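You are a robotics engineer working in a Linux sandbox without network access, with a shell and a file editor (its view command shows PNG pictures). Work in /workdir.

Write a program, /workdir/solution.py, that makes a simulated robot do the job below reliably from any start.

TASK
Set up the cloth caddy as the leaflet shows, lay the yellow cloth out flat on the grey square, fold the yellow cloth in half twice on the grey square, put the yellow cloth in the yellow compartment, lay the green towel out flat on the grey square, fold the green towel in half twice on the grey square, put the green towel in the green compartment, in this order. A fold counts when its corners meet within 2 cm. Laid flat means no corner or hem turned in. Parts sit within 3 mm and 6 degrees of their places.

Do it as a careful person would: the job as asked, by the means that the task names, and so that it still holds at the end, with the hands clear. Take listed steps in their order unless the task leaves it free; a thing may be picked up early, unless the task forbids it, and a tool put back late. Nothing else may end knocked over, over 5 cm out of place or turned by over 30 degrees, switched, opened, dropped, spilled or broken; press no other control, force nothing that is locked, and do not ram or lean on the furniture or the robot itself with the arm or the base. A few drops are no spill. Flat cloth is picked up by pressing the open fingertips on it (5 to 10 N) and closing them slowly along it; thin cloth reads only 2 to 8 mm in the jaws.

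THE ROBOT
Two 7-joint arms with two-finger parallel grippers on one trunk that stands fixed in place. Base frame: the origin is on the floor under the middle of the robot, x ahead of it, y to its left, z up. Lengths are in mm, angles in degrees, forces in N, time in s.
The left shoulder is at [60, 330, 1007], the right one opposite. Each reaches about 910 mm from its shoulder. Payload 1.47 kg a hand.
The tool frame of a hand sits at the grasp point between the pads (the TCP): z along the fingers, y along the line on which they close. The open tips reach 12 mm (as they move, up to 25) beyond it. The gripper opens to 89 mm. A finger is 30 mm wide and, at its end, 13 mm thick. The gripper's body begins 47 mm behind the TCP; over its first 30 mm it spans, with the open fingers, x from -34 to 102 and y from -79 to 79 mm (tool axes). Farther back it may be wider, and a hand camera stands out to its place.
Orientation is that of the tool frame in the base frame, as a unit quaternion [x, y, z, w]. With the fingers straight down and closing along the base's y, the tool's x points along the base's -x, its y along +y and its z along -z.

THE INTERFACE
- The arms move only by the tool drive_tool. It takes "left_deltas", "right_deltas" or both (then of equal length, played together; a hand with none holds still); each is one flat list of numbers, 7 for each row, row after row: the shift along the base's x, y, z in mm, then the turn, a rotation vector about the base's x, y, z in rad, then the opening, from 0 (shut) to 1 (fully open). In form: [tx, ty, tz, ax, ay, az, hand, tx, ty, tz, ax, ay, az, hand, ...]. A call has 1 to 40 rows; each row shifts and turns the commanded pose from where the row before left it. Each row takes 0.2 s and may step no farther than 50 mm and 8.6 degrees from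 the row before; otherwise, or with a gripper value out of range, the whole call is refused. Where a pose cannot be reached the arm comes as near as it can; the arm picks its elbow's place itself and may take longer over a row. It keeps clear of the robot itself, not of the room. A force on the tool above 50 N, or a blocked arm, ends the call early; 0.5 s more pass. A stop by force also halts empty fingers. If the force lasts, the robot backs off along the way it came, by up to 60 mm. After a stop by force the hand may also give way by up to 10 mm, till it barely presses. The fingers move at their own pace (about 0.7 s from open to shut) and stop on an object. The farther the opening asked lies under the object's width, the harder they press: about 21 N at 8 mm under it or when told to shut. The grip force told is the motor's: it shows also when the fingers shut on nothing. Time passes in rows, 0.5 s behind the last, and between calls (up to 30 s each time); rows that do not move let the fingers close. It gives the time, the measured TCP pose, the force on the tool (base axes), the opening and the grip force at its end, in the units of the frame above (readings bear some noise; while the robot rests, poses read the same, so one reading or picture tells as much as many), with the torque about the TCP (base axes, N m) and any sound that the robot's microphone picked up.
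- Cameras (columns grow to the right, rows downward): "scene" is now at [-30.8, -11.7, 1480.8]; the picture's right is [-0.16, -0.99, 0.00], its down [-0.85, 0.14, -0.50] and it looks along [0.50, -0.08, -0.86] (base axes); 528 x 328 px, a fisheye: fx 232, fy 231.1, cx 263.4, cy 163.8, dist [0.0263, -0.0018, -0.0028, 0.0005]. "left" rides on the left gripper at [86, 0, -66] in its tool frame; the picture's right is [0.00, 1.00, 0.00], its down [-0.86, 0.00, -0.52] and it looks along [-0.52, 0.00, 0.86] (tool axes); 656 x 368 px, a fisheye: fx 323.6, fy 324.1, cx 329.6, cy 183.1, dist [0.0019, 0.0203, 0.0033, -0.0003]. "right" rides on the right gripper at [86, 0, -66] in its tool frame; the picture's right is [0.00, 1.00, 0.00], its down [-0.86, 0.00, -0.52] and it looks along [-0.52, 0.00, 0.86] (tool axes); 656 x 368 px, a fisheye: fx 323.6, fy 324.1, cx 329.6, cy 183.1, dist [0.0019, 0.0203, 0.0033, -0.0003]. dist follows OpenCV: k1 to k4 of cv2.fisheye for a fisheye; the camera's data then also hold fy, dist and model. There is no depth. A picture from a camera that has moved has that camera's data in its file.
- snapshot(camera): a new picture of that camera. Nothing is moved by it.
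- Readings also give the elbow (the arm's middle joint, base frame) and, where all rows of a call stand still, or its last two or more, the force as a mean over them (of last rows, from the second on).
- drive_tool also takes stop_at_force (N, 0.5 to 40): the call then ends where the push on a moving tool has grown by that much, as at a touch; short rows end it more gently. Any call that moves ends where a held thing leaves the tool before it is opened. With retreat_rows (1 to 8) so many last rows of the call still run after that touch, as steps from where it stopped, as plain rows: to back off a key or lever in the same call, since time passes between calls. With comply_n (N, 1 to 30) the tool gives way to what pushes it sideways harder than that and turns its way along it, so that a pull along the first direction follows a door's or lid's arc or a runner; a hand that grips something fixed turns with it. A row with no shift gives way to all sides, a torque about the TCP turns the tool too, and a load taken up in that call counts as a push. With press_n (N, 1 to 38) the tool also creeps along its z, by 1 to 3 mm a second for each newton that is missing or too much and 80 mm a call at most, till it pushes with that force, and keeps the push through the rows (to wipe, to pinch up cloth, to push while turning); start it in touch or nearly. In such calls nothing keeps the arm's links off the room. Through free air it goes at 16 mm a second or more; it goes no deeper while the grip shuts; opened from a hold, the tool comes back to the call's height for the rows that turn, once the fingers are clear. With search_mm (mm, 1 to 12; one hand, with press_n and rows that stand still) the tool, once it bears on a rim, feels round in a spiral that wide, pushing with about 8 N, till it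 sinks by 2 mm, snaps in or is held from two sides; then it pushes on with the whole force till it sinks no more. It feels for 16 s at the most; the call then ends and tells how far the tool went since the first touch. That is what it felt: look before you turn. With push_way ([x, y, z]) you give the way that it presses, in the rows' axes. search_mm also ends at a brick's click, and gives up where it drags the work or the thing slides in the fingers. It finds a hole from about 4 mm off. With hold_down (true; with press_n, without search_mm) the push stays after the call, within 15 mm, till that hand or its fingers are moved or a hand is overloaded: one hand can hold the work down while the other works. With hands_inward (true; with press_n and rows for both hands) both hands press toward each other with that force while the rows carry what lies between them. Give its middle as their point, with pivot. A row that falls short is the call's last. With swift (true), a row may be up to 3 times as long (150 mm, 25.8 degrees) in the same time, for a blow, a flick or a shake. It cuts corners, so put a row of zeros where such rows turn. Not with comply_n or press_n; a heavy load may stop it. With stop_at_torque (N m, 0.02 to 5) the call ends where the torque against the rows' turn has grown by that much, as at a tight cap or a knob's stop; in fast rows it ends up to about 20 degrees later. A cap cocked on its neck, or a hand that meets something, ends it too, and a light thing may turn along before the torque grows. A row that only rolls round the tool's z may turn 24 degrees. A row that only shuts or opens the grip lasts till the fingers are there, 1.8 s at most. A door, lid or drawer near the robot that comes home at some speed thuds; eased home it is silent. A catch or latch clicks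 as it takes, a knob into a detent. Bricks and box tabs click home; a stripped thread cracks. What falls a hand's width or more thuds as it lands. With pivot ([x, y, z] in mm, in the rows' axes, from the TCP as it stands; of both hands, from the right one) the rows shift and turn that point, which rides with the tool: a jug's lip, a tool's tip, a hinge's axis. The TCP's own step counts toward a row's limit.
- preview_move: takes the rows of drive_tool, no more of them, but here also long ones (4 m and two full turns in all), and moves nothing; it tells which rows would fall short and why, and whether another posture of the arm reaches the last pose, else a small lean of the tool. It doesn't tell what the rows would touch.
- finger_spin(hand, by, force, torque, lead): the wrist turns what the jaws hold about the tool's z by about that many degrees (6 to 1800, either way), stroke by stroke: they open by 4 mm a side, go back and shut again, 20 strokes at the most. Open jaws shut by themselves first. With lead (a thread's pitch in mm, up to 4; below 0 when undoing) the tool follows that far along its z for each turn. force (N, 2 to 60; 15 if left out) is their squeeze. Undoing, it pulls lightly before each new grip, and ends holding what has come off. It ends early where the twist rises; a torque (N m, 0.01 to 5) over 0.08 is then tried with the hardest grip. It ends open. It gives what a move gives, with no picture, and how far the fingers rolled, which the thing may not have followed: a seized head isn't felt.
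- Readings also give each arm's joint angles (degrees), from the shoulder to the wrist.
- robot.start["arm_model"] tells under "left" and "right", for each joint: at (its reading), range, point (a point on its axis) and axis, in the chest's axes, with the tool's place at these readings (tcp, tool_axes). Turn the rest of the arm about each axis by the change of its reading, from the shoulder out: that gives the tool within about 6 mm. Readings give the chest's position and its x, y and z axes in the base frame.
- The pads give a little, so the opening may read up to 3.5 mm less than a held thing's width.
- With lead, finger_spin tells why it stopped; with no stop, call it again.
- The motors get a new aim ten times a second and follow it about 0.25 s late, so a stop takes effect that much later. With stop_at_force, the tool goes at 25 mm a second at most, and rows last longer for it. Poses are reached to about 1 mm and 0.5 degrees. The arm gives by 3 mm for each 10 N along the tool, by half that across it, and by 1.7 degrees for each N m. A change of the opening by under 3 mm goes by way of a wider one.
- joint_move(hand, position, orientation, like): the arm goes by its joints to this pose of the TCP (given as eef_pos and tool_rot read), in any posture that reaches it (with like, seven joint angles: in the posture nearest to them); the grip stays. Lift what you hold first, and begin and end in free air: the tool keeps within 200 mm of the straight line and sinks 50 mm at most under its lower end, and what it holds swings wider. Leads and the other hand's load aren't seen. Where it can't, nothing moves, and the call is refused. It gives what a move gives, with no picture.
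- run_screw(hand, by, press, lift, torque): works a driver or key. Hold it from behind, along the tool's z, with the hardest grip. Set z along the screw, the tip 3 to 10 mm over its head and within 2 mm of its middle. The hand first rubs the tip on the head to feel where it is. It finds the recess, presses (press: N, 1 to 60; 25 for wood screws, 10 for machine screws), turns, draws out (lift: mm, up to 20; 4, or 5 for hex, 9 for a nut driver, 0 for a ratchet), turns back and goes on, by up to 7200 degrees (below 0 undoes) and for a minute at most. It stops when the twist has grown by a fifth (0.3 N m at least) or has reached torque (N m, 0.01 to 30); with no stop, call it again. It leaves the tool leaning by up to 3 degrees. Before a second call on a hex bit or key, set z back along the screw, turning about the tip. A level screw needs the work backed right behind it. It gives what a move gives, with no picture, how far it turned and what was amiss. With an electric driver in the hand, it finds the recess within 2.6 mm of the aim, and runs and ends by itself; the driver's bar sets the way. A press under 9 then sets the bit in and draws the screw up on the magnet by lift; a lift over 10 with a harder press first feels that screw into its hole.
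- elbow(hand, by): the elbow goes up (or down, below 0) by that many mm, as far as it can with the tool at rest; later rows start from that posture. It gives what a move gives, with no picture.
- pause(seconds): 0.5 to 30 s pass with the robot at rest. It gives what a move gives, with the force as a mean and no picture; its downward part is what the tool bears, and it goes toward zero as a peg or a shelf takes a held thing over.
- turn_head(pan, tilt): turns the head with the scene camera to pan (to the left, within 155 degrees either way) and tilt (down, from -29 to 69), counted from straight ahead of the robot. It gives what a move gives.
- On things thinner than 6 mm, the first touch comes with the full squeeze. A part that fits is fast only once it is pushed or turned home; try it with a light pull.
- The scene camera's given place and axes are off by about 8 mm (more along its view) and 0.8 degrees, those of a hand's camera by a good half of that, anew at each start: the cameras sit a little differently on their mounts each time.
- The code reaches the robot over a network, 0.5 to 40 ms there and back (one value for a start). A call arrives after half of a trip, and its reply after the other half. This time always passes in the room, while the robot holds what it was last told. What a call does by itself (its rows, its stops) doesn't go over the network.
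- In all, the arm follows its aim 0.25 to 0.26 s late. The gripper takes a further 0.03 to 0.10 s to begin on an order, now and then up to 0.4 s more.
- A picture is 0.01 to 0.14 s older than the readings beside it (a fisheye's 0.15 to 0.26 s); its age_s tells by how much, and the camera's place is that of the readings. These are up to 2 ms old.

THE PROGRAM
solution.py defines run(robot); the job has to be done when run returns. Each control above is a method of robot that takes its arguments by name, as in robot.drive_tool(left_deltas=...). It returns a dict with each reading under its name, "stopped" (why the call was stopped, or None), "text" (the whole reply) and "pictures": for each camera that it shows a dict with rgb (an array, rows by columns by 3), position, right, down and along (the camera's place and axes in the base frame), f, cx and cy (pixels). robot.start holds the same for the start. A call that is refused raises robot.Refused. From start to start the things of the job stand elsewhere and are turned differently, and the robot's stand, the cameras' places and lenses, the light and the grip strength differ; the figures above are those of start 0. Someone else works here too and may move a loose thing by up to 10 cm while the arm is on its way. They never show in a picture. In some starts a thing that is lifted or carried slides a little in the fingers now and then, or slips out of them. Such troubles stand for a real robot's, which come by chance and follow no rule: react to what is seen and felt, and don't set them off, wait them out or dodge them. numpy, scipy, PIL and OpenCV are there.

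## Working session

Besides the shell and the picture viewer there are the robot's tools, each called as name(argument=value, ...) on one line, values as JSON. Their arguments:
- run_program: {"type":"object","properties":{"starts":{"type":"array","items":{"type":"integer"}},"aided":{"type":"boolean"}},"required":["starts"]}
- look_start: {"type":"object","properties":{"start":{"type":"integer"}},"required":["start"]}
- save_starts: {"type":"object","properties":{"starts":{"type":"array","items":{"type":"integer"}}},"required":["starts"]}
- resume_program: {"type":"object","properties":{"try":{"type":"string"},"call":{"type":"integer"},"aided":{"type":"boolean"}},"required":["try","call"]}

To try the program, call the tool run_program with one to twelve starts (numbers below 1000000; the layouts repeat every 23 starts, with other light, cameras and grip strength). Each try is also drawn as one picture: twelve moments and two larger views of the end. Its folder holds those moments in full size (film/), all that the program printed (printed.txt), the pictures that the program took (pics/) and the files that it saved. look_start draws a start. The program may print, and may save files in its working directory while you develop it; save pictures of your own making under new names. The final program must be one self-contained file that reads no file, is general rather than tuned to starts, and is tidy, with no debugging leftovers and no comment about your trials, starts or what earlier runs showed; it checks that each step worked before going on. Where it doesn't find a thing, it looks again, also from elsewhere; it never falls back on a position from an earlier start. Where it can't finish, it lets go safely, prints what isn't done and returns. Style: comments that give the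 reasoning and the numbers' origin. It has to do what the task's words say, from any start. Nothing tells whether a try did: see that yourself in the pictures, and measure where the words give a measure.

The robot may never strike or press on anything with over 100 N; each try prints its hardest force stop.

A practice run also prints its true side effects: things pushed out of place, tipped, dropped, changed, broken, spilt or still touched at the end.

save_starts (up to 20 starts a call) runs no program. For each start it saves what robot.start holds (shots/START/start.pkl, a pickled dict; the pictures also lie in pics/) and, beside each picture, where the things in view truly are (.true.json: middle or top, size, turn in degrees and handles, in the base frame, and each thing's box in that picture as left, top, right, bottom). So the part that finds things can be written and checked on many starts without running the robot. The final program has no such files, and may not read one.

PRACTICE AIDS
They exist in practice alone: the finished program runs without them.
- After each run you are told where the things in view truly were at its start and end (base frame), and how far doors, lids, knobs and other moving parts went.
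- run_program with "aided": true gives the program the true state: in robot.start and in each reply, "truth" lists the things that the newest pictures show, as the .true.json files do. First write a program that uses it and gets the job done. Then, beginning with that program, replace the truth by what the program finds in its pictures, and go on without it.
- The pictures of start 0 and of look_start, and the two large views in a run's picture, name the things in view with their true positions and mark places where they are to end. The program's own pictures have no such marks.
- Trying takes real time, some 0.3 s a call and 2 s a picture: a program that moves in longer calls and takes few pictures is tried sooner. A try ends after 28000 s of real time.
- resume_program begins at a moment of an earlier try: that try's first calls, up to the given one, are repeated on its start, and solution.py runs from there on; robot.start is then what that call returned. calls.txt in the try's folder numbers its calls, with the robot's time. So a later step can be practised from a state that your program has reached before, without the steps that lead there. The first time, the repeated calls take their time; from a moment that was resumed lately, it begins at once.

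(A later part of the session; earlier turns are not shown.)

View /workdir/dev/scenes0.png

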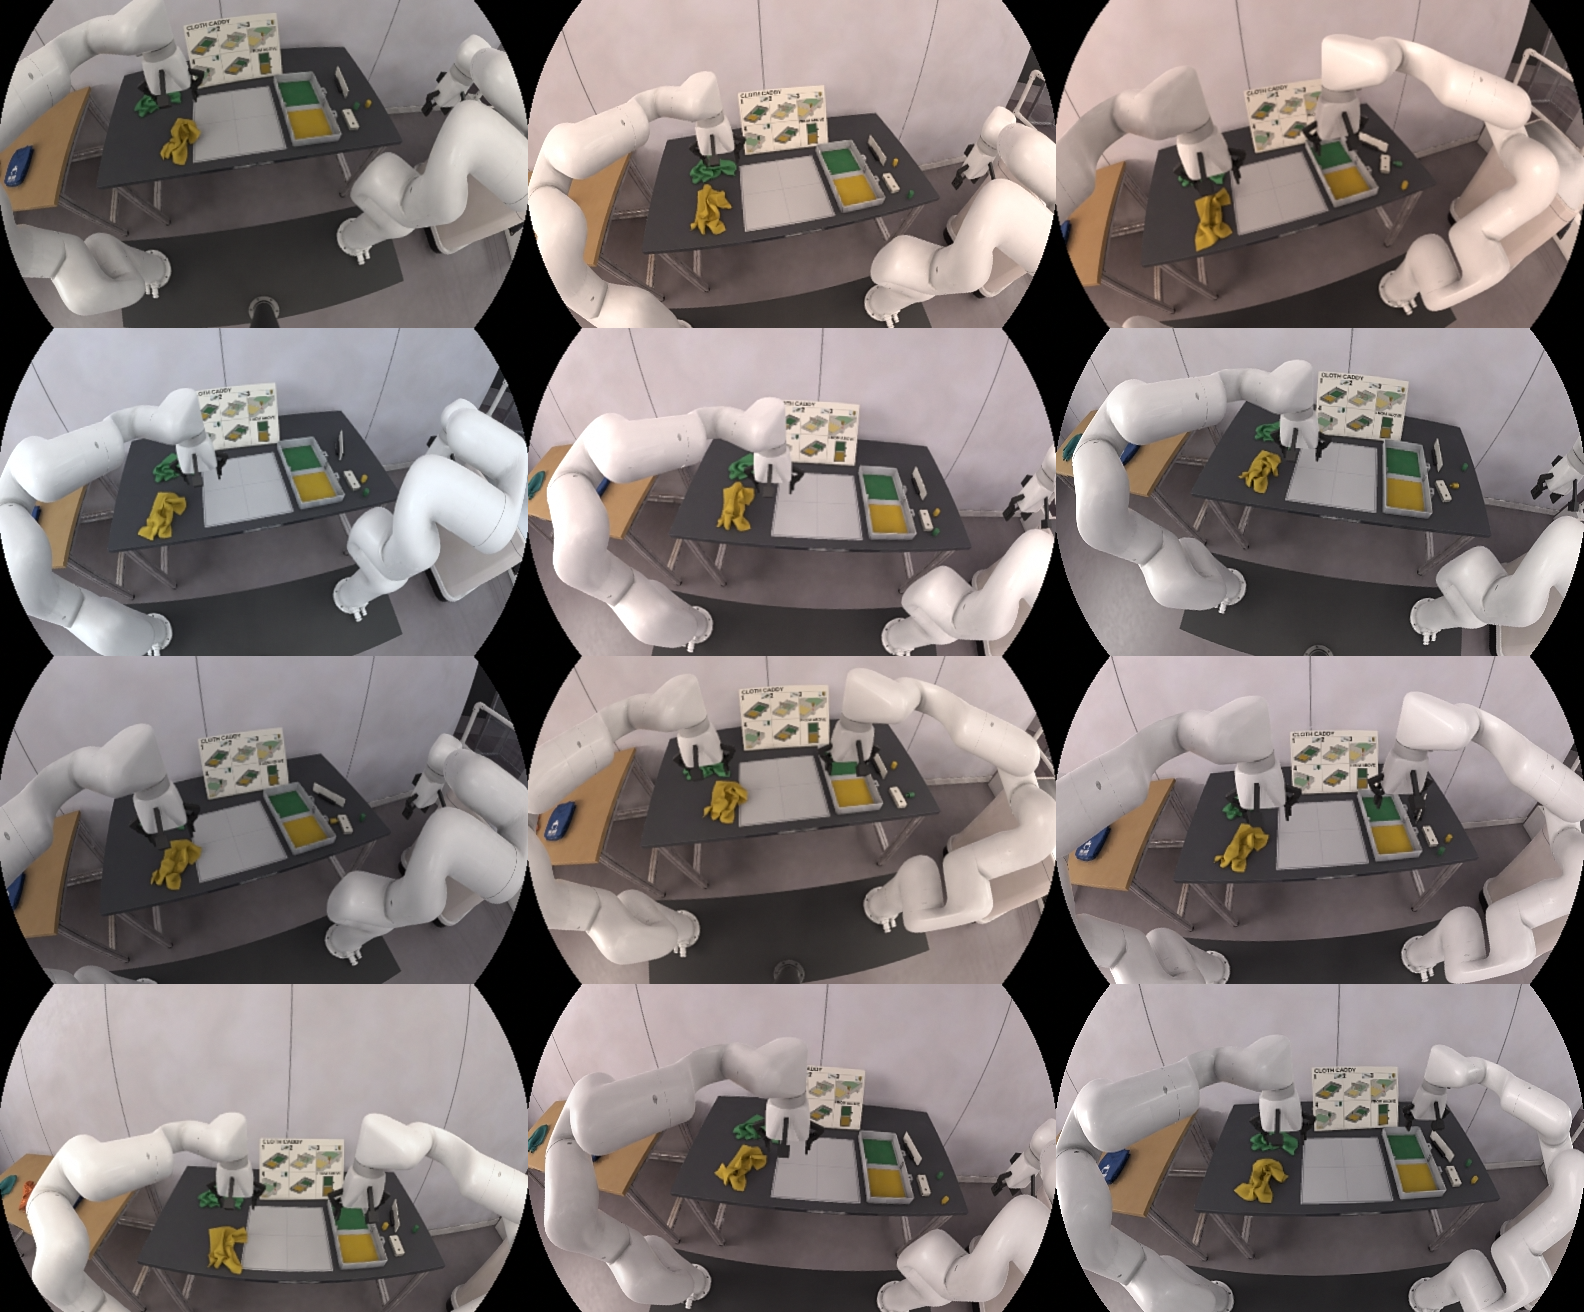

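View /workdir/dev/scenes1.png

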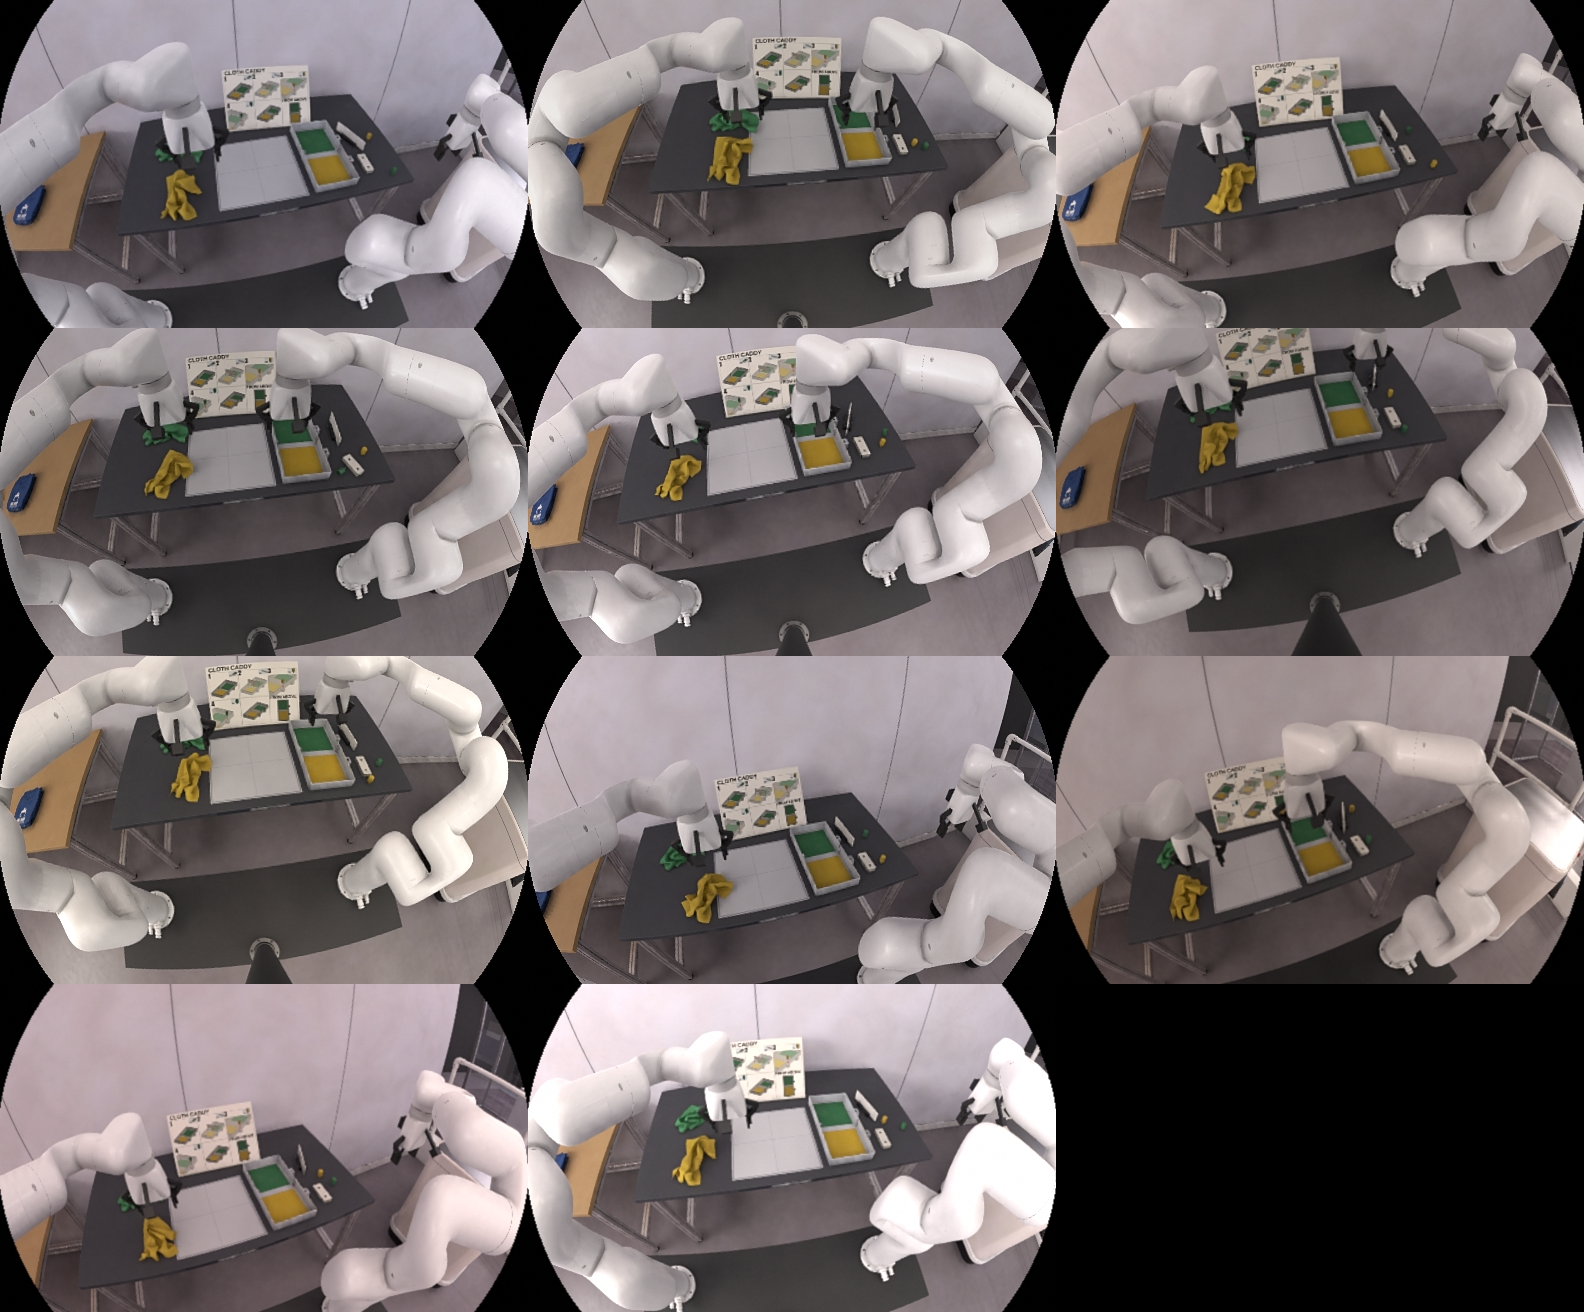

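```bash
cd /workdir; cat > dev/base.py <<'E'
import numpy as np, cv2, pickle
from scipy.spatial.transform import Rotation as Rot

def A(*v): return np.array(v, float)
def down(yaw=0.0, pitch=0.0, roll=0.0):
    return Rot.from_euler('z', yaw, degrees=True) * Rot.from_euler('y', -pitch, degrees=True) * Rot.from_euler('x', roll, degrees=True) * Rot.from_quat([0, 1, 0, 0])

class Bot:
    def __init__(s, robot):
        s.r = robot; s.last = robot.start
        s.p = {h: np.array(s.last[h + '_eef_pos']) for h in ('left', 'right')}
        s.R = {h: Rot.from_quat(s.last[h + '_tool_rot']) for h in ('left', 'right')}
        s.g = {h: (1.0 if s.last[h + '_opening'] > 80 else 0.0 if s.last[h+'_finger_force']>3 else s.last[h + '_opening']/89) for h in ('left', 'right')}
        s.n = 0
    def sync(s, rep):
        s.last = rep
        for h in ('left', 'right'):
            s.p[h] = np.array(rep[h + '_eef_pos']); s.R[h] = Rot.from_quat(rep[h + '_tool_rot'])
    def go(s, step=40, **kw):
        tg = {h: kw.pop(h) for h in ('left', 'right') if h in kw}
        n = 1
        d = {}
        for h, t in tg.items():
            p, R, g = (list(t) + [None, None])[:3]
            dp = np.zeros(3) if p is None else np.array(p, float) - s.p[h]
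            dr = np.zeros(3) if R is None else (R * s.R[h].inv()).as_rotvec()
            if g is not None: s.g[h] = g
            d[h] = (dp, dr)
            n = max(n, int(np.ceil(np.linalg.norm(dp) / step)), int(np.ceil(np.degrees(np.linalg.norm(dr)) / 8)))
        k = 0
        while k < n:
            m = min(40, n - k); k += m
            rep = s.r.drive_tool(**{h + '_deltas': [float(x) for x in list(d[h][0] / n) + list(d[h][1] / n) + [s.g[h]]] * m for h in tg}, **kw)
            if rep['stopped']: print('stopped', rep['stopped']); break
        s.sync(rep)
        for h, t in tg.items():
            if t[0] is not None:
                e = np.linalg.norm(s.p[h] - np.array(t[0]))
                if e > 3: print('short', h, np.round(t[0]), s.p[h], rep[h + '_joint angles'])
        return rep
    def snap(s, cam, name=None):
        rep = s.r.snapshot(camera=cam)
        s.n += 1
        pickle.dump(rep, open(f'snap_{s.n:03d}_{name or cam}.pkl', 'wb'))
        return rep
E
cat > dev/mk.sh <<'E'
#!/bin/bash
cat "$@" > /workdir/solution.py
E
chmod +x dev/mk.sh
cat > dev/e1.py <<'E'

def run(robot):
    b = Bot(robot)
    r = b.go(left=(A(450, 330, 1050), down(0)))
    print(r['text']); print(r.keys(), r['pictures'].keys())
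    b.go(right=(A(450, -400, 1000), down(0)))
    b.go(right=(A(680, -85, 930), down(0, 45)))
    r = b.snap('right'); print(r['text'])
    for y in (30, -85, -200):
        for z in (950, 860):
            b.go(right=(A(800, y, z), down(0, 40)))
            b.snap('right')
    b.go(right=(A(700, -300, 950), down(0)))
    b.snap('right')
    b.go(right=(A(680, -400, 830), down(0)))
    b.snap('right')
    b.go(right=(A(580, -400, 830), down(0)))
    b.snap('right')
    b.go(right=(A(600, -540, 830), down(0)))
    b.snap('right')
    b.go(right=(A(740, -520, 860), down(0)))
    b.snap('right')
    b.go(right=(A(740, -520, 860), down(-90)))
    b.snap('right')
    b.go(right=(A(620, -400, 840), down(90)))
    b.snap('right')
    b.snap('scene')
E
dev/mk.sh dev/base.py dev/e1.py
```

```text
(no output)
```

run_program(starts=[0], aided=true)

```text
start 0: the program ran to its end; ended at 31 s after 31 calls; force stops 0; side effects: none; picture: runs/003_start0/film.png
truly, at the start (base frame, mm): divider middle [739.0, -521.0, 770.0], turned -7.0 degrees; yellow marker peg middle [590.0, -596.0, 761.0], turned 106.0 degrees; green marker peg middle [582.0, -530.0, 761.0], turned 14.0 degrees; yellow cloth middle [539.0, 218.0, 762.0]; grey square top [605.0, -5.0, 740.0], turned -90.0 degrees; yellow compartment top [526.0, -300.0, 744.0], turned -90.0 degrees; green towel middle [786.0, 354.0, 759.0]; green compartment top [714.0, -300.0, 744.0], turned -90.0 degrees; marker holder middle [525.0, -480.0, 749.0], turned -90.0 degrees
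truly, at the end (base frame, mm): divider middle [739.0, -521.0, 770.0], turned -7.0 degrees; yellow marker peg middle [590.0, -596.0, 761.0], turned 106.0 degrees; green marker peg middle [582.0, -530.0, 761.0], turned 14.0 degrees; yellow cloth middle [539.0, 218.0, 762.0]; grey square top [605.0, -5.0, 740.0], turned -90.0 degrees; yellow compartment top [526.0, -300.0, 744.0], turned -90.0 degrees; green towel middle [786.0, 354.0, 759.0]; green compartment top [714.0, -300.0, 744.0], turned -90.0 degrees; cloth caddy middle [620.0, -313.0, 762.0], turned -90.0 degrees; marker holder middle [525.0, -480.0, 749.0], turned -90.0 degrees; slotted rest middle [739.0, -521.0, 748.0], turned -7.0 degrees
time: 1.6
left_eef_pos: [450.3, 329.6, 1050.9]
left_tool_rot: [0.001, 1.0, -0.001, -0.001]
left_ft_force: [0.0, 0.1, -0.2]
left_wrist_torque: [0.03, -0.01, -0.02]
left_opening: 88.8
left_finger_force: 0.0
left_joint angles: [40.7, -21.5, -34.1, 120.4, -12.0, 77.9, -169.1]
left_elbow: [28.2, 395.9, 1296.2]
right_eef_pos: [324.1, -631.3, 1026.3]
right_tool_rot: [0.0, 1.0, 0.0, 0.0]
right_ft_force: [0.4, -0.3, 0.6]
right_wrist_torque: [-0.01, 0.02, 0.0]
right_opening: 88.9
right_finger_force: 0.3
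right_joint angles: [-56.9, -15.2, 7.2, 122.7, 2.0, 72.3, 129.5]
right_elbow: [48.3, -304.3, 1301.4]
left joints allow a turn about the tool's z of: [60.0, -360.0]
chest position: [0.1, -0.2, 1006.9]
chest axes: [[1.0, 0.0, -0.0001], [0.0, 1.0, 0.0001], [0.0001, -0.0001, 1.0]]
head pan, tilt: [-9.3, 59.8]
dict_keys(['stopped', 'text', 'time', 'left_eef_pos', 'left_tool_rot', 'left_ft_force', 'left_wrist_torque', 'left_opening', 'left_finger_force', 'left_joint angles', 'left_elbow', 'right_eef_pos', 'right_tool_rot', 'right_ft_force', 'right_wrist_torque', 'right_opening', 'right_finger_force', 'right_joint angles', 'right_elbow', "left joints allow a turn about the tool's z of", 'chest position', 'chest axes', 'head pan, tilt', 'truth', 'pictures']) dict_keys([])
short right [680. -85. 930.] [680.4 -88.1 931.6] [-96.5, -46.6, 115.8, 109.4, 61.7, 13.5, 166.2]
taken
short right [800.  30. 950.] [755.8 -11.4 940.2] [-106.0, -86.3, 84.1, 77.1, 90.9, 54.8, 175.5]
short right [800.  30. 860.] [756.5  -9.5 938.8] [-106.0, -84.9, 86.1, 76.8, 89.0, 53.1, 175.9]
short right [ 600. -540.  830.] [ 600.3 -536.7  831.2] [-145.7, -74.3, 93.2, 94.7, 74.5, 85.8, 120.6]
```

```bash
cd /workdir; ls runs/003_start0 runs/003_start0/*/; cat runs/003_start0/calls.txt | cut -c1-200 | head -40; cat > dev/mont.py <<'E'
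import sys, cv2, numpy as np
# mont.py out cols scale [r] files
out, cols, sc = sys.argv[1], int(sys.argv[2]), float(sys.argv[3])
fs = sys.argv[4:]; rot = fs[0]=='r'
if rot: fs=fs[1:]
ims=[]
for f in fs:
    im=cv2.imread(f)
    if rot: im=im[::-1,::-1].copy()
    im=cv2.resize(im,None,fx=sc,fy=sc,interpolation=cv2.INTER_CUBIC if sc>1 else cv2.INTER_AREA)
    cv2.putText(im,f.split('/')[-1][:-4],(4,14),0,0.45,(0,0,255),1)
    ims.append(im)
H=max(i.shape[0] for i in ims); W=max(i.shape[1] for i in ims)
rows=(len(ims)+cols-1)//cols
M=np.zeros((rows*H,cols*W,3),np.uint8)
for k,i in enumerate(ims): M[k//cols*H:k//cols*H+i.shape[0],k%cols*W:k%cols*W+i.shape[1]]=i
cv2.imwrite(out,M)
E
python3 dev/mont.py dev/m.png 2 1 r $(ls runs/003_start0/pics/*right.png | sed -n 2,9p)
```

```text
runs/003_start0:
calls.txt
film
film.png
pics
printed.txt
snap_001_right.pkl
snap_002_right.pkl
snap_003_right.pkl
snap_004_right.pkl
snap_005_right.pkl
snap_006_right.pkl
snap_007_right.pkl
snap_008_right.pkl
snap_009_right.pkl
snap_010_right.pkl
snap_011_right.pkl
snap_012_right.pkl
snap_013_right.pkl
snap_014_right.pkl
snap_015_scene.pkl
solution.py

runs/003_start0/film/:
00_0s.png
01_7s.png
02_7s.png
03_13s.png
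04_18s.png
05_18s.png
06_23s.png
07_23s.png
08_31s.png
09_31s.png
10_31s.png
11_31s.png

runs/003_start0/pics/:
000_left.json
000_left.png
000_right.json
000_right.png
000_scene.json
000_scene.png
005_right.json
005_right.png
007_right.json
007_right.png
009_right.json
009_right.png
011_right.json
011_right.png
014_right.json
014_right.png
016_right.json
016_right.png
018_right.json
018_right.png
021_right.json
021_right.png
023_right.json
023_right.png
025_right.json
025_right.png
028_right.json
028_right.png
030_right.json
030_right.png
032_right.json
032_right.png
035_right.json
035_right.png
036_scene.json
036_scene.png
1 1.6 s drive_tool
2 3.5 s drive_tool
3 6.8 s drive_tool
4 6.9 s snapshot
5 8.3 s drive_tool
6 8.4 s snapshot
7 9.9 s drive_tool
8 9.9 s snapshot
9 11.2 s drive_tool
10 11.3 s snapshot
11 12.6 s drive_tool
12 12.6 s snapshot
13 14.2 s drive_tool
14 14.2 s snapshot
15 15.4 s drive_tool
16 15.4 s snapshot
17 17.7 s drive_tool
18 17.8 s snapshot
19 19.3 s drive_tool
20 19.3 s snapshot
21 21.2 s drive_tool
22 21.3 s snapshot
23 23.4 s drive_tool
24 23.4 s snapshot
25 24.8 s drive_tool
26 24.8 s snapshot
27 26.4 s drive_tool
28 26.4 s snapshot
29 31.0 s drive_tool
30 31.0 s snapshot
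31 31.1 s snapshot
```

View /workdir/dev/m.png

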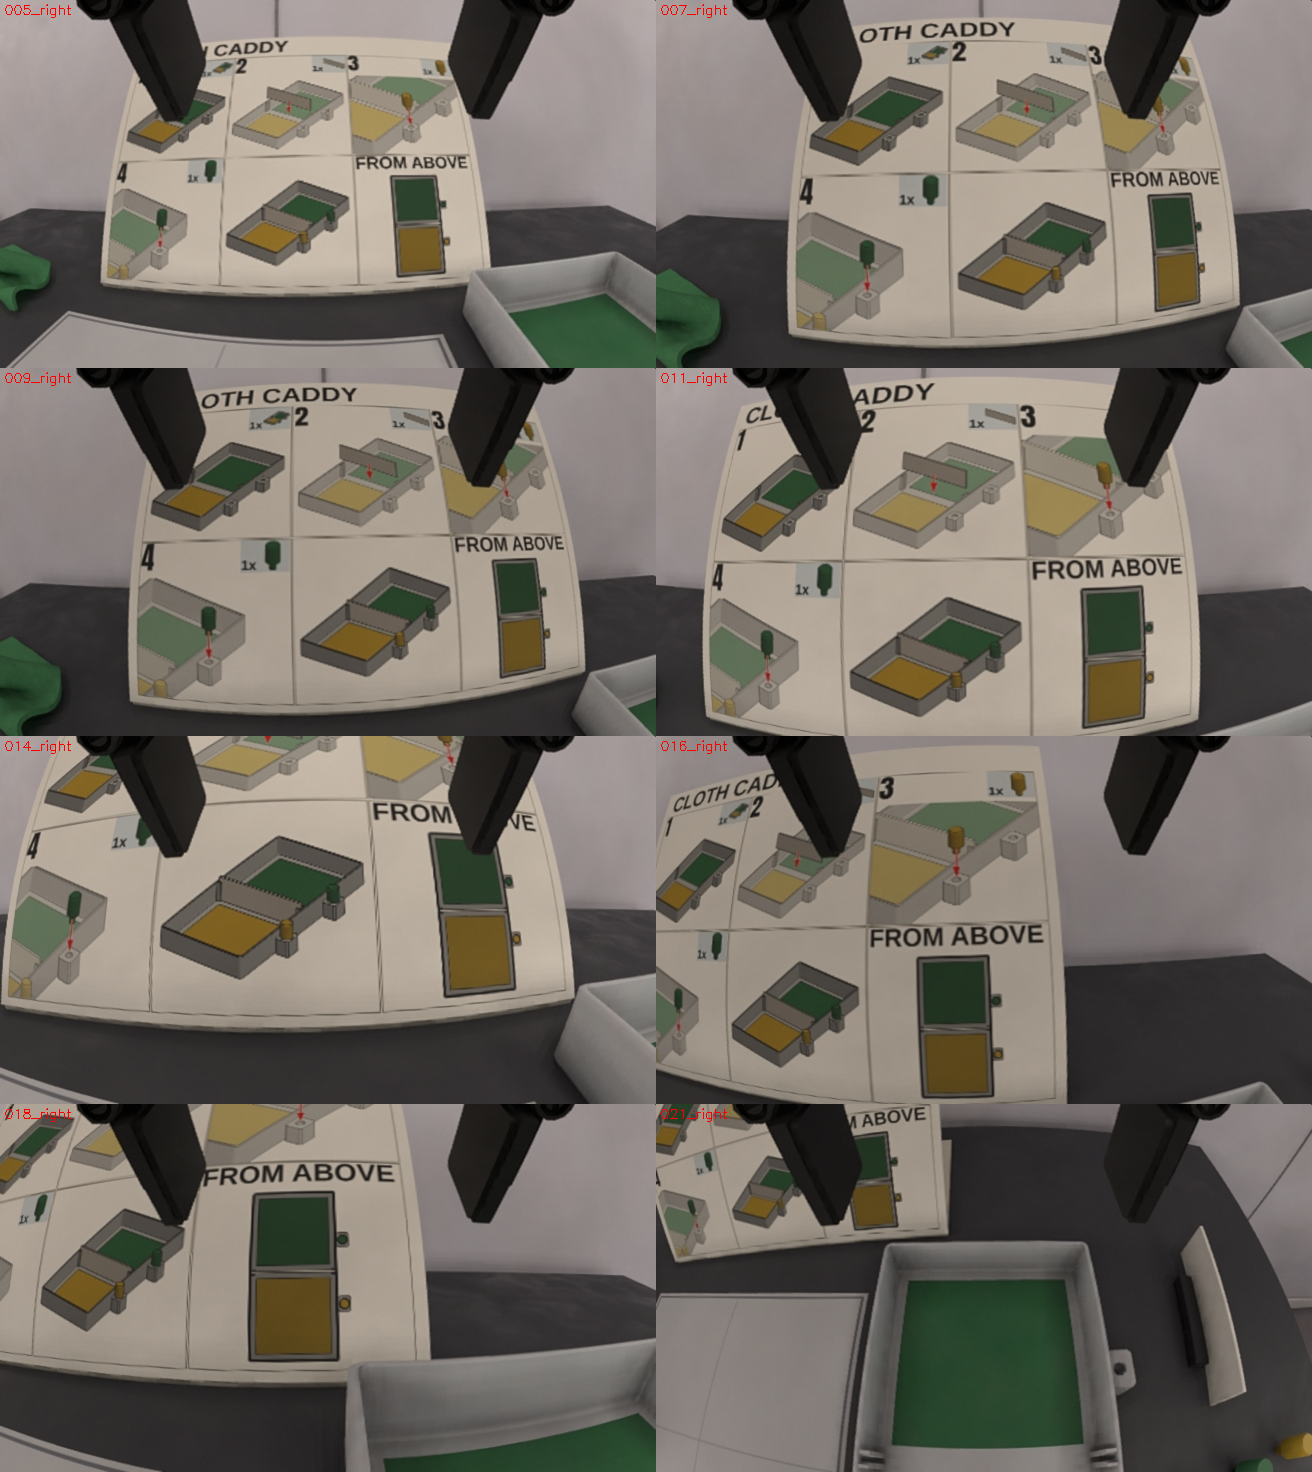

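```bash
cd /workdir; python3 dev/mont.py dev/m.png 2 1.3 r $(ls runs/003_start0/pics/*right.png | sed -n 10,15p)
```

```text
(no output)
```

View /workdir/dev/m.png

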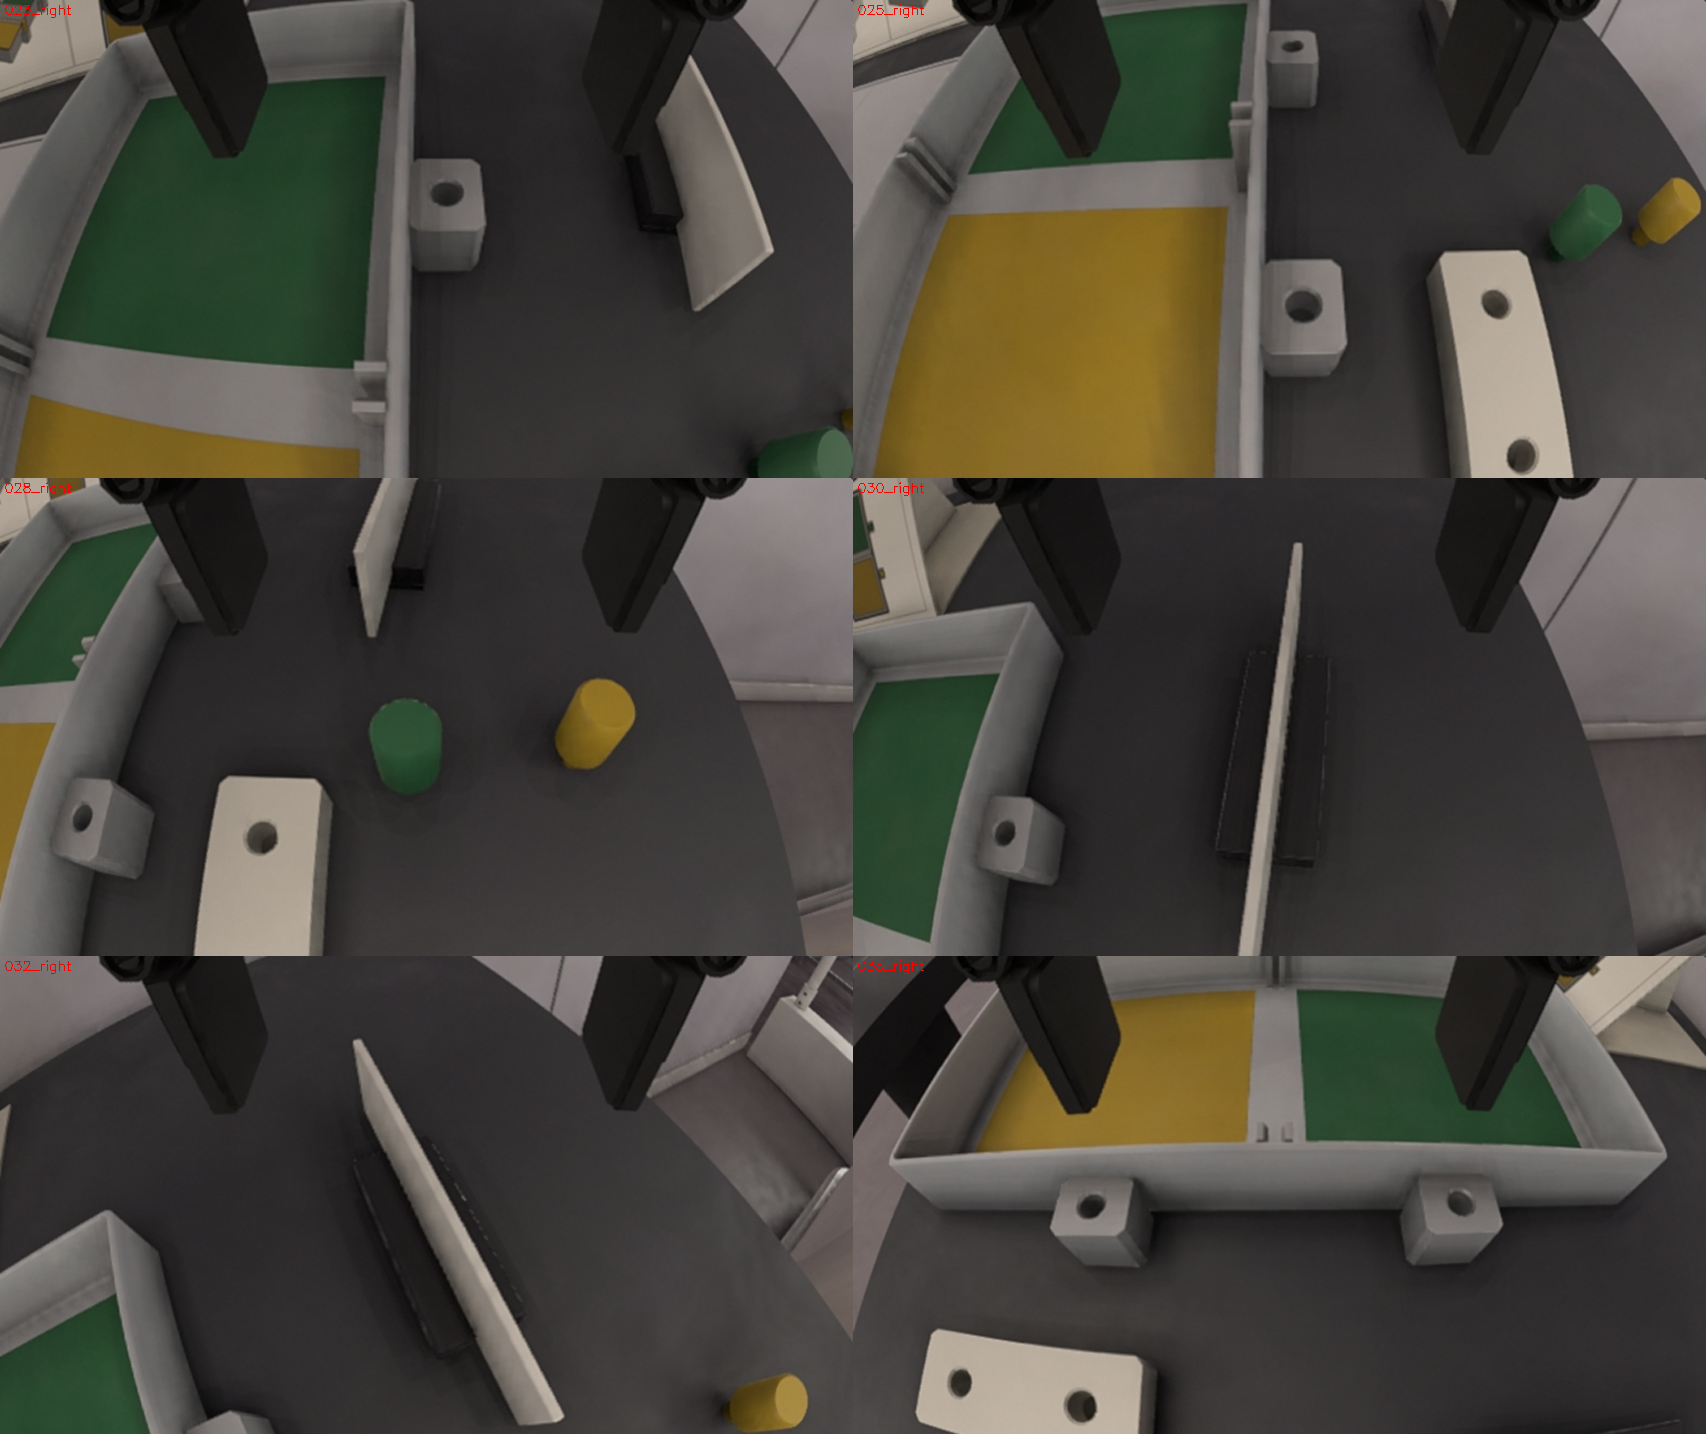

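View /workdir/runs/003_start0/film.png

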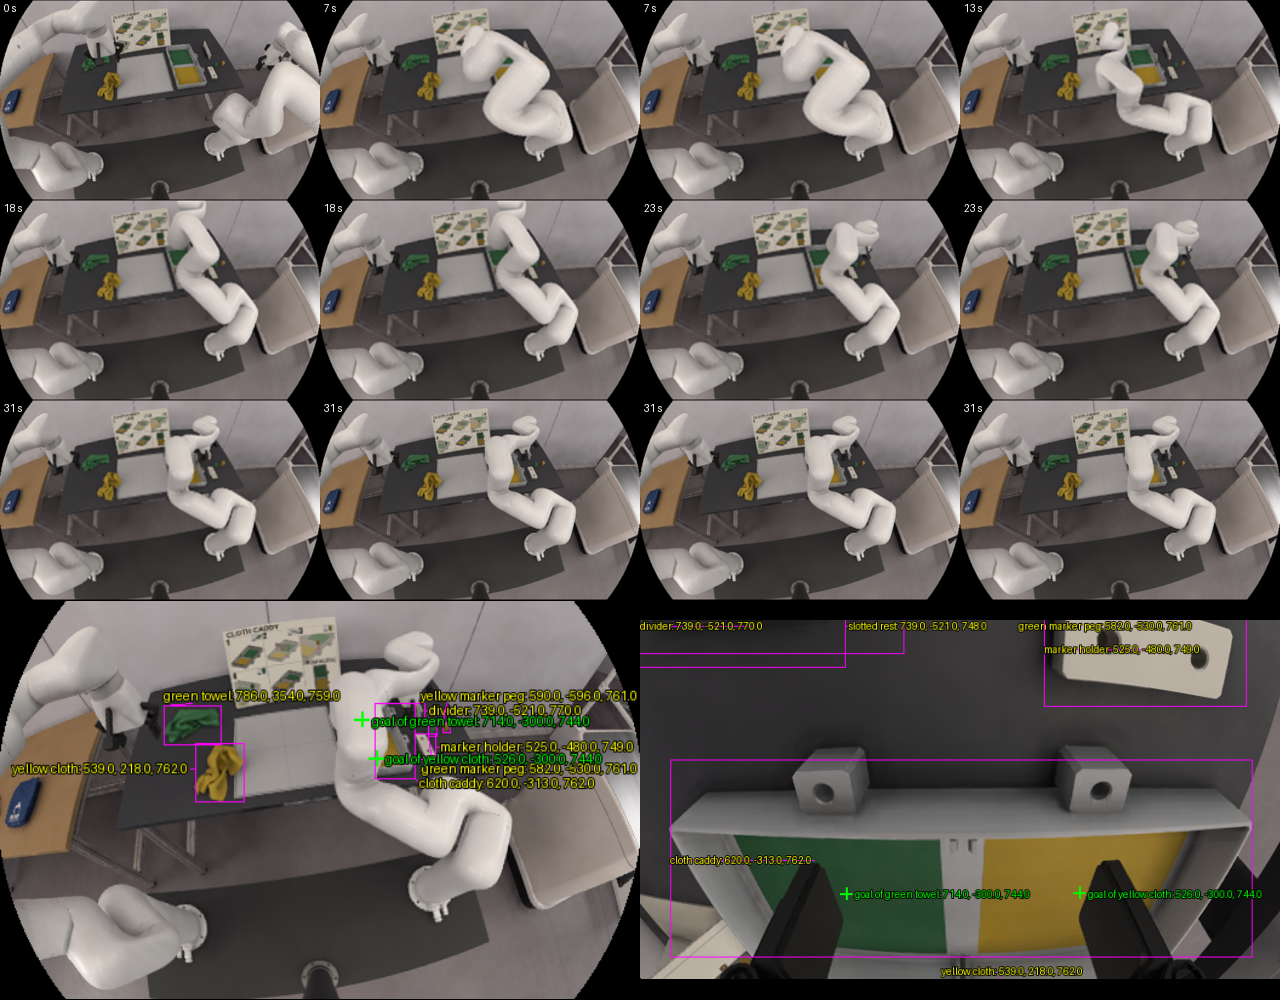

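```bash
cd /workdir; cat > dev/e2.py <<'E'

def truth(rep, name):
    for t in rep.get('truth', []):
        if t['name'] == name: return t
def run(robot):
    import time
    b = Bot(robot)
    print(type(robot.start['truth']))
    b.go(left=(A(580, 220, 900), down(0)))
    r = b.snap('left'); print(truth(r, 'yellow cloth'))
    b.go(left=(A(780, 340, 900), down(0, 10)))
    r = b.snap('left'); print(truth(r, 'green towel'))
    b.go(left=(A(650, 235, 800), down(0), 0.45))
    r = b.snap('left')
    b.go(left=(A(650, 235, 775), down(0), 0.45))
    r = b.go(left=(A(650, 235, 745), down(0), 0.45), stop_at_force=4)
    print(r['text'])
    r = robot.drive_tool(left_deltas=sum([[0,0,0,0,0,0,g] for g in np.linspace(0.45,0,10)], []) + [0]*7*2, press_n=7)
    print(r['text']); b.sync(r); b.g['left'] = 0
    b.snap('left')
    r = b.go(left=(A(650, 235, 900),), step=20)
    r = b.snap('left'); print(truth(r, 'yellow cloth'), r['left_opening'])
    r = b.go(left=(A(560, 50, 1220),), right=(A(480, -300, 1000), down(80, 50)), step=30)
    print(r['text'])
    robot.pause(seconds=2)
    r = b.snap('right'); print(truth(r, 'yellow cloth'))
    r = b.snap('left'); print(truth(r, 'yellow cloth'))
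    r = b.snap('scene'); print(truth(r, 'yellow cloth'))
E
dev/mk.sh dev/base.py dev/e2.py
```

```text
(no output)
```

run_program(starts=[0], aided=true)

```text
start 0: the program crashed; ended at 16 s after 12 calls; force stops 0; side effects: none; picture: runs/004_start0/film.png
truly, at the start (base frame, mm): divider middle [739.0, -521.0, 770.0], turned -7.0 degrees; yellow marker peg middle [590.0, -596.0, 761.0], turned 106.0 degrees; green marker peg middle [582.0, -530.0, 761.0], turned 14.0 degrees; yellow cloth middle [539.0, 218.0, 762.0]; grey square top [605.0, -5.0, 740.0], turned -90.0 degrees; yellow compartment top [526.0, -300.0, 744.0], turned -90.0 degrees; green towel middle [786.0, 354.0, 759.0]; green compartment top [714.0, -300.0, 744.0], turned -90.0 degrees; marker holder middle [525.0, -480.0, 749.0], turned -90.0 degrees
truly, at the end (base frame, mm): divider middle [739.0, -521.0, 770.0], turned -7.0 degrees; yellow marker peg middle [590.0, -596.0, 761.0], turned 106.0 degrees; green marker peg middle [582.0, -530.0, 761.0], turned 14.0 degrees; yellow cloth middle [541.0, 219.0, 760.0]; grey square top [605.0, -5.0, 740.0], turned -90.0 degrees; yellow compartment top [526.0, -300.0, 744.0], turned -90.0 degrees; green towel middle [786.0, 354.0, 759.0]; green compartment top [714.0, -300.0, 744.0], turned -90.0 degrees; marker holder middle [525.0, -480.0, 749.0], turned -90.0 degrees; leaflet middle [937.0, -44.0, 873.0], turned -87.0 degrees
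far along as the tool got
short left [650. 235. 745.] [650.  235.5 766. ] [-4.7, 40.3, 16.3, 96.1, -14.4, 45.5, -162.4]
time: 9.0
left_eef_pos: [650.0, 235.5, 766.0]
left_tool_rot: [0.004, 1.0, -0.002, 0.001]
left_ft_force: [-0.3, 0.9, 1.4]
left_wrist_torque: [0.01, 0.01, -0.01]
left_opening: 39.6
left_finger_force: 0.0
left_joint angles: [-4.7, 40.3, 16.3, 96.1, -14.4, 45.5, -162.4]
left_elbow: [287.2, 333.6, 1199.1]
right_eef_pos: [324.2, -631.1, 1026.4]
right_tool_rot: [0.0, 1.0, 0.0, 0.0]
right_ft_force: [-0.3, -0.3, -0.2]
right_wrist_torque: [-0.01, 0.01, 0.0]
right_opening: 88.9
right_finger_force: 0.2
right_joint angles: [-56.8, -15.2, 7.2, 122.7, 2.0, 72.3, 129.5]
right_elbow: [48.3, -304.3, 1301.4]
left joints allow a turn about the tool's z of: [30.0, -360.0]
chest position: [0.0, -0.1, 1006.9]
chest axes: [[1.0, 0.0, 0.0], [0.0, 1.0, 0.0], [0.0, 0.0, 1.0]]
head pan, tilt: [-9.3, 59.8]
stopped in row 1 (left hand): the force on the tool changed by as much as was asked; the commanded pose now lies on the row's line, as far along as the tool got
time: 13.6
left_eef_pos: [651.8, 235.3, 766.1]
left_tool_rot: [0.001, 1.0, -0.001, 0.001]
left_ft_force: [0.3, 0.2, 6.1]
left_mean force: [-0.22, -0.47, 6.64]
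left_wrist_torque: [0.02, 0.03, 0.0]
left_opening: 0.0
left_finger_force: 16.8
left_joint angles: [-4.5, 40.6, 16.2, 95.4, -14.6, 45.9, -161.9]
left_elbow: [290.6, 331.7, 1198.4]
right_eef_pos: [324.1, -631.1, 1026.4]
right_tool_rot: [0.0, 1.0, 0.0, 0.0]
right_ft_force: [0.3, -0.4, 0.6]
right_mean force: [0.04, 0.0, 0.02]
right_wrist_torque: [0.0, 0.01, 0.0]
right_opening: 88.9
right_finger_force: 0.0
right_joint angles: [-56.8, -15.2, 7.2, 122.7, 2.0, 72.3, 129.5]
right_elbow: [48.3, -304.3, 1301.4]
left joints allow a turn about the tool's z of: [30.0, -360.0]
chest position: [-0.1, -0.1, 1006.9]
chest axes: [[1.0, 0.0, 0.0001], [0.0, 1.0, 0.0001], [-0.0001, -0.0001, 1.0]]
head pan, tilt: [-9.3, 59.8]
short left [650. 235. 900.] [647.4 235.5 893.3] [-6.9, 29.0, 19.9, 91.8, -10.8, 60.9, -164.2]
Traceback (most recent call last):
  File "solution.py", line 67, in run
    r = b.snap('left'); print(truth(r, 'yellow cloth'), r['left_opening'])
                                                        ~^^^^^^^^^^^^^^^^
KeyError: 'left_opening'
```

```bash
cd /workdir; head -12 runs/004_start0/printed.txt; python3 dev/mont.py dev/m.png 2 1.2 r $(ls runs/004_start0/pics/*left.png | sed -n 2,15p)
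```

```text
<class 'list'>
{'name': 'yellow cloth', 'centre': [539.0, 218.0, 762.0], 'corners': [[549.0, 131.0, 765.0], [663.0, 237.0, 742.0], [463.0, 291.0, 741.0], [427.0, 206.0, 741.0]], 'top_z': 807.0}
{'name': 'green towel', 'centre': [786.0, 354.0, 759.0], 'corners': [[826.0, 240.0, 750.0], [895.0, 410.0, 743.0], [755.0, 453.0, 755.0], [755.0, 224.0, 746.0]], 'top_z': 797.0}
stopped stopped in row 1 (left hand): the force on the tool changed by as much as was asked; the commanded pose now lies on the row's line, as far along as the tool got
short left [650. 235. 745.] [650.  235.5 766. ] [-4.7, 40.3, 16.3, 96.1, -14.4, 45.5, -162.4]
time: 9.0
left_eef_pos: [650.0, 235.5, 766.0]
left_tool_rot: [0.004, 1.0, -0.002, 0.001]
left_ft_force: [-0.3, 0.9, 1.4]
left_wrist_torque: [0.01, 0.01, -0.01]
left_opening: 39.6
left_finger_force: 0.0
```

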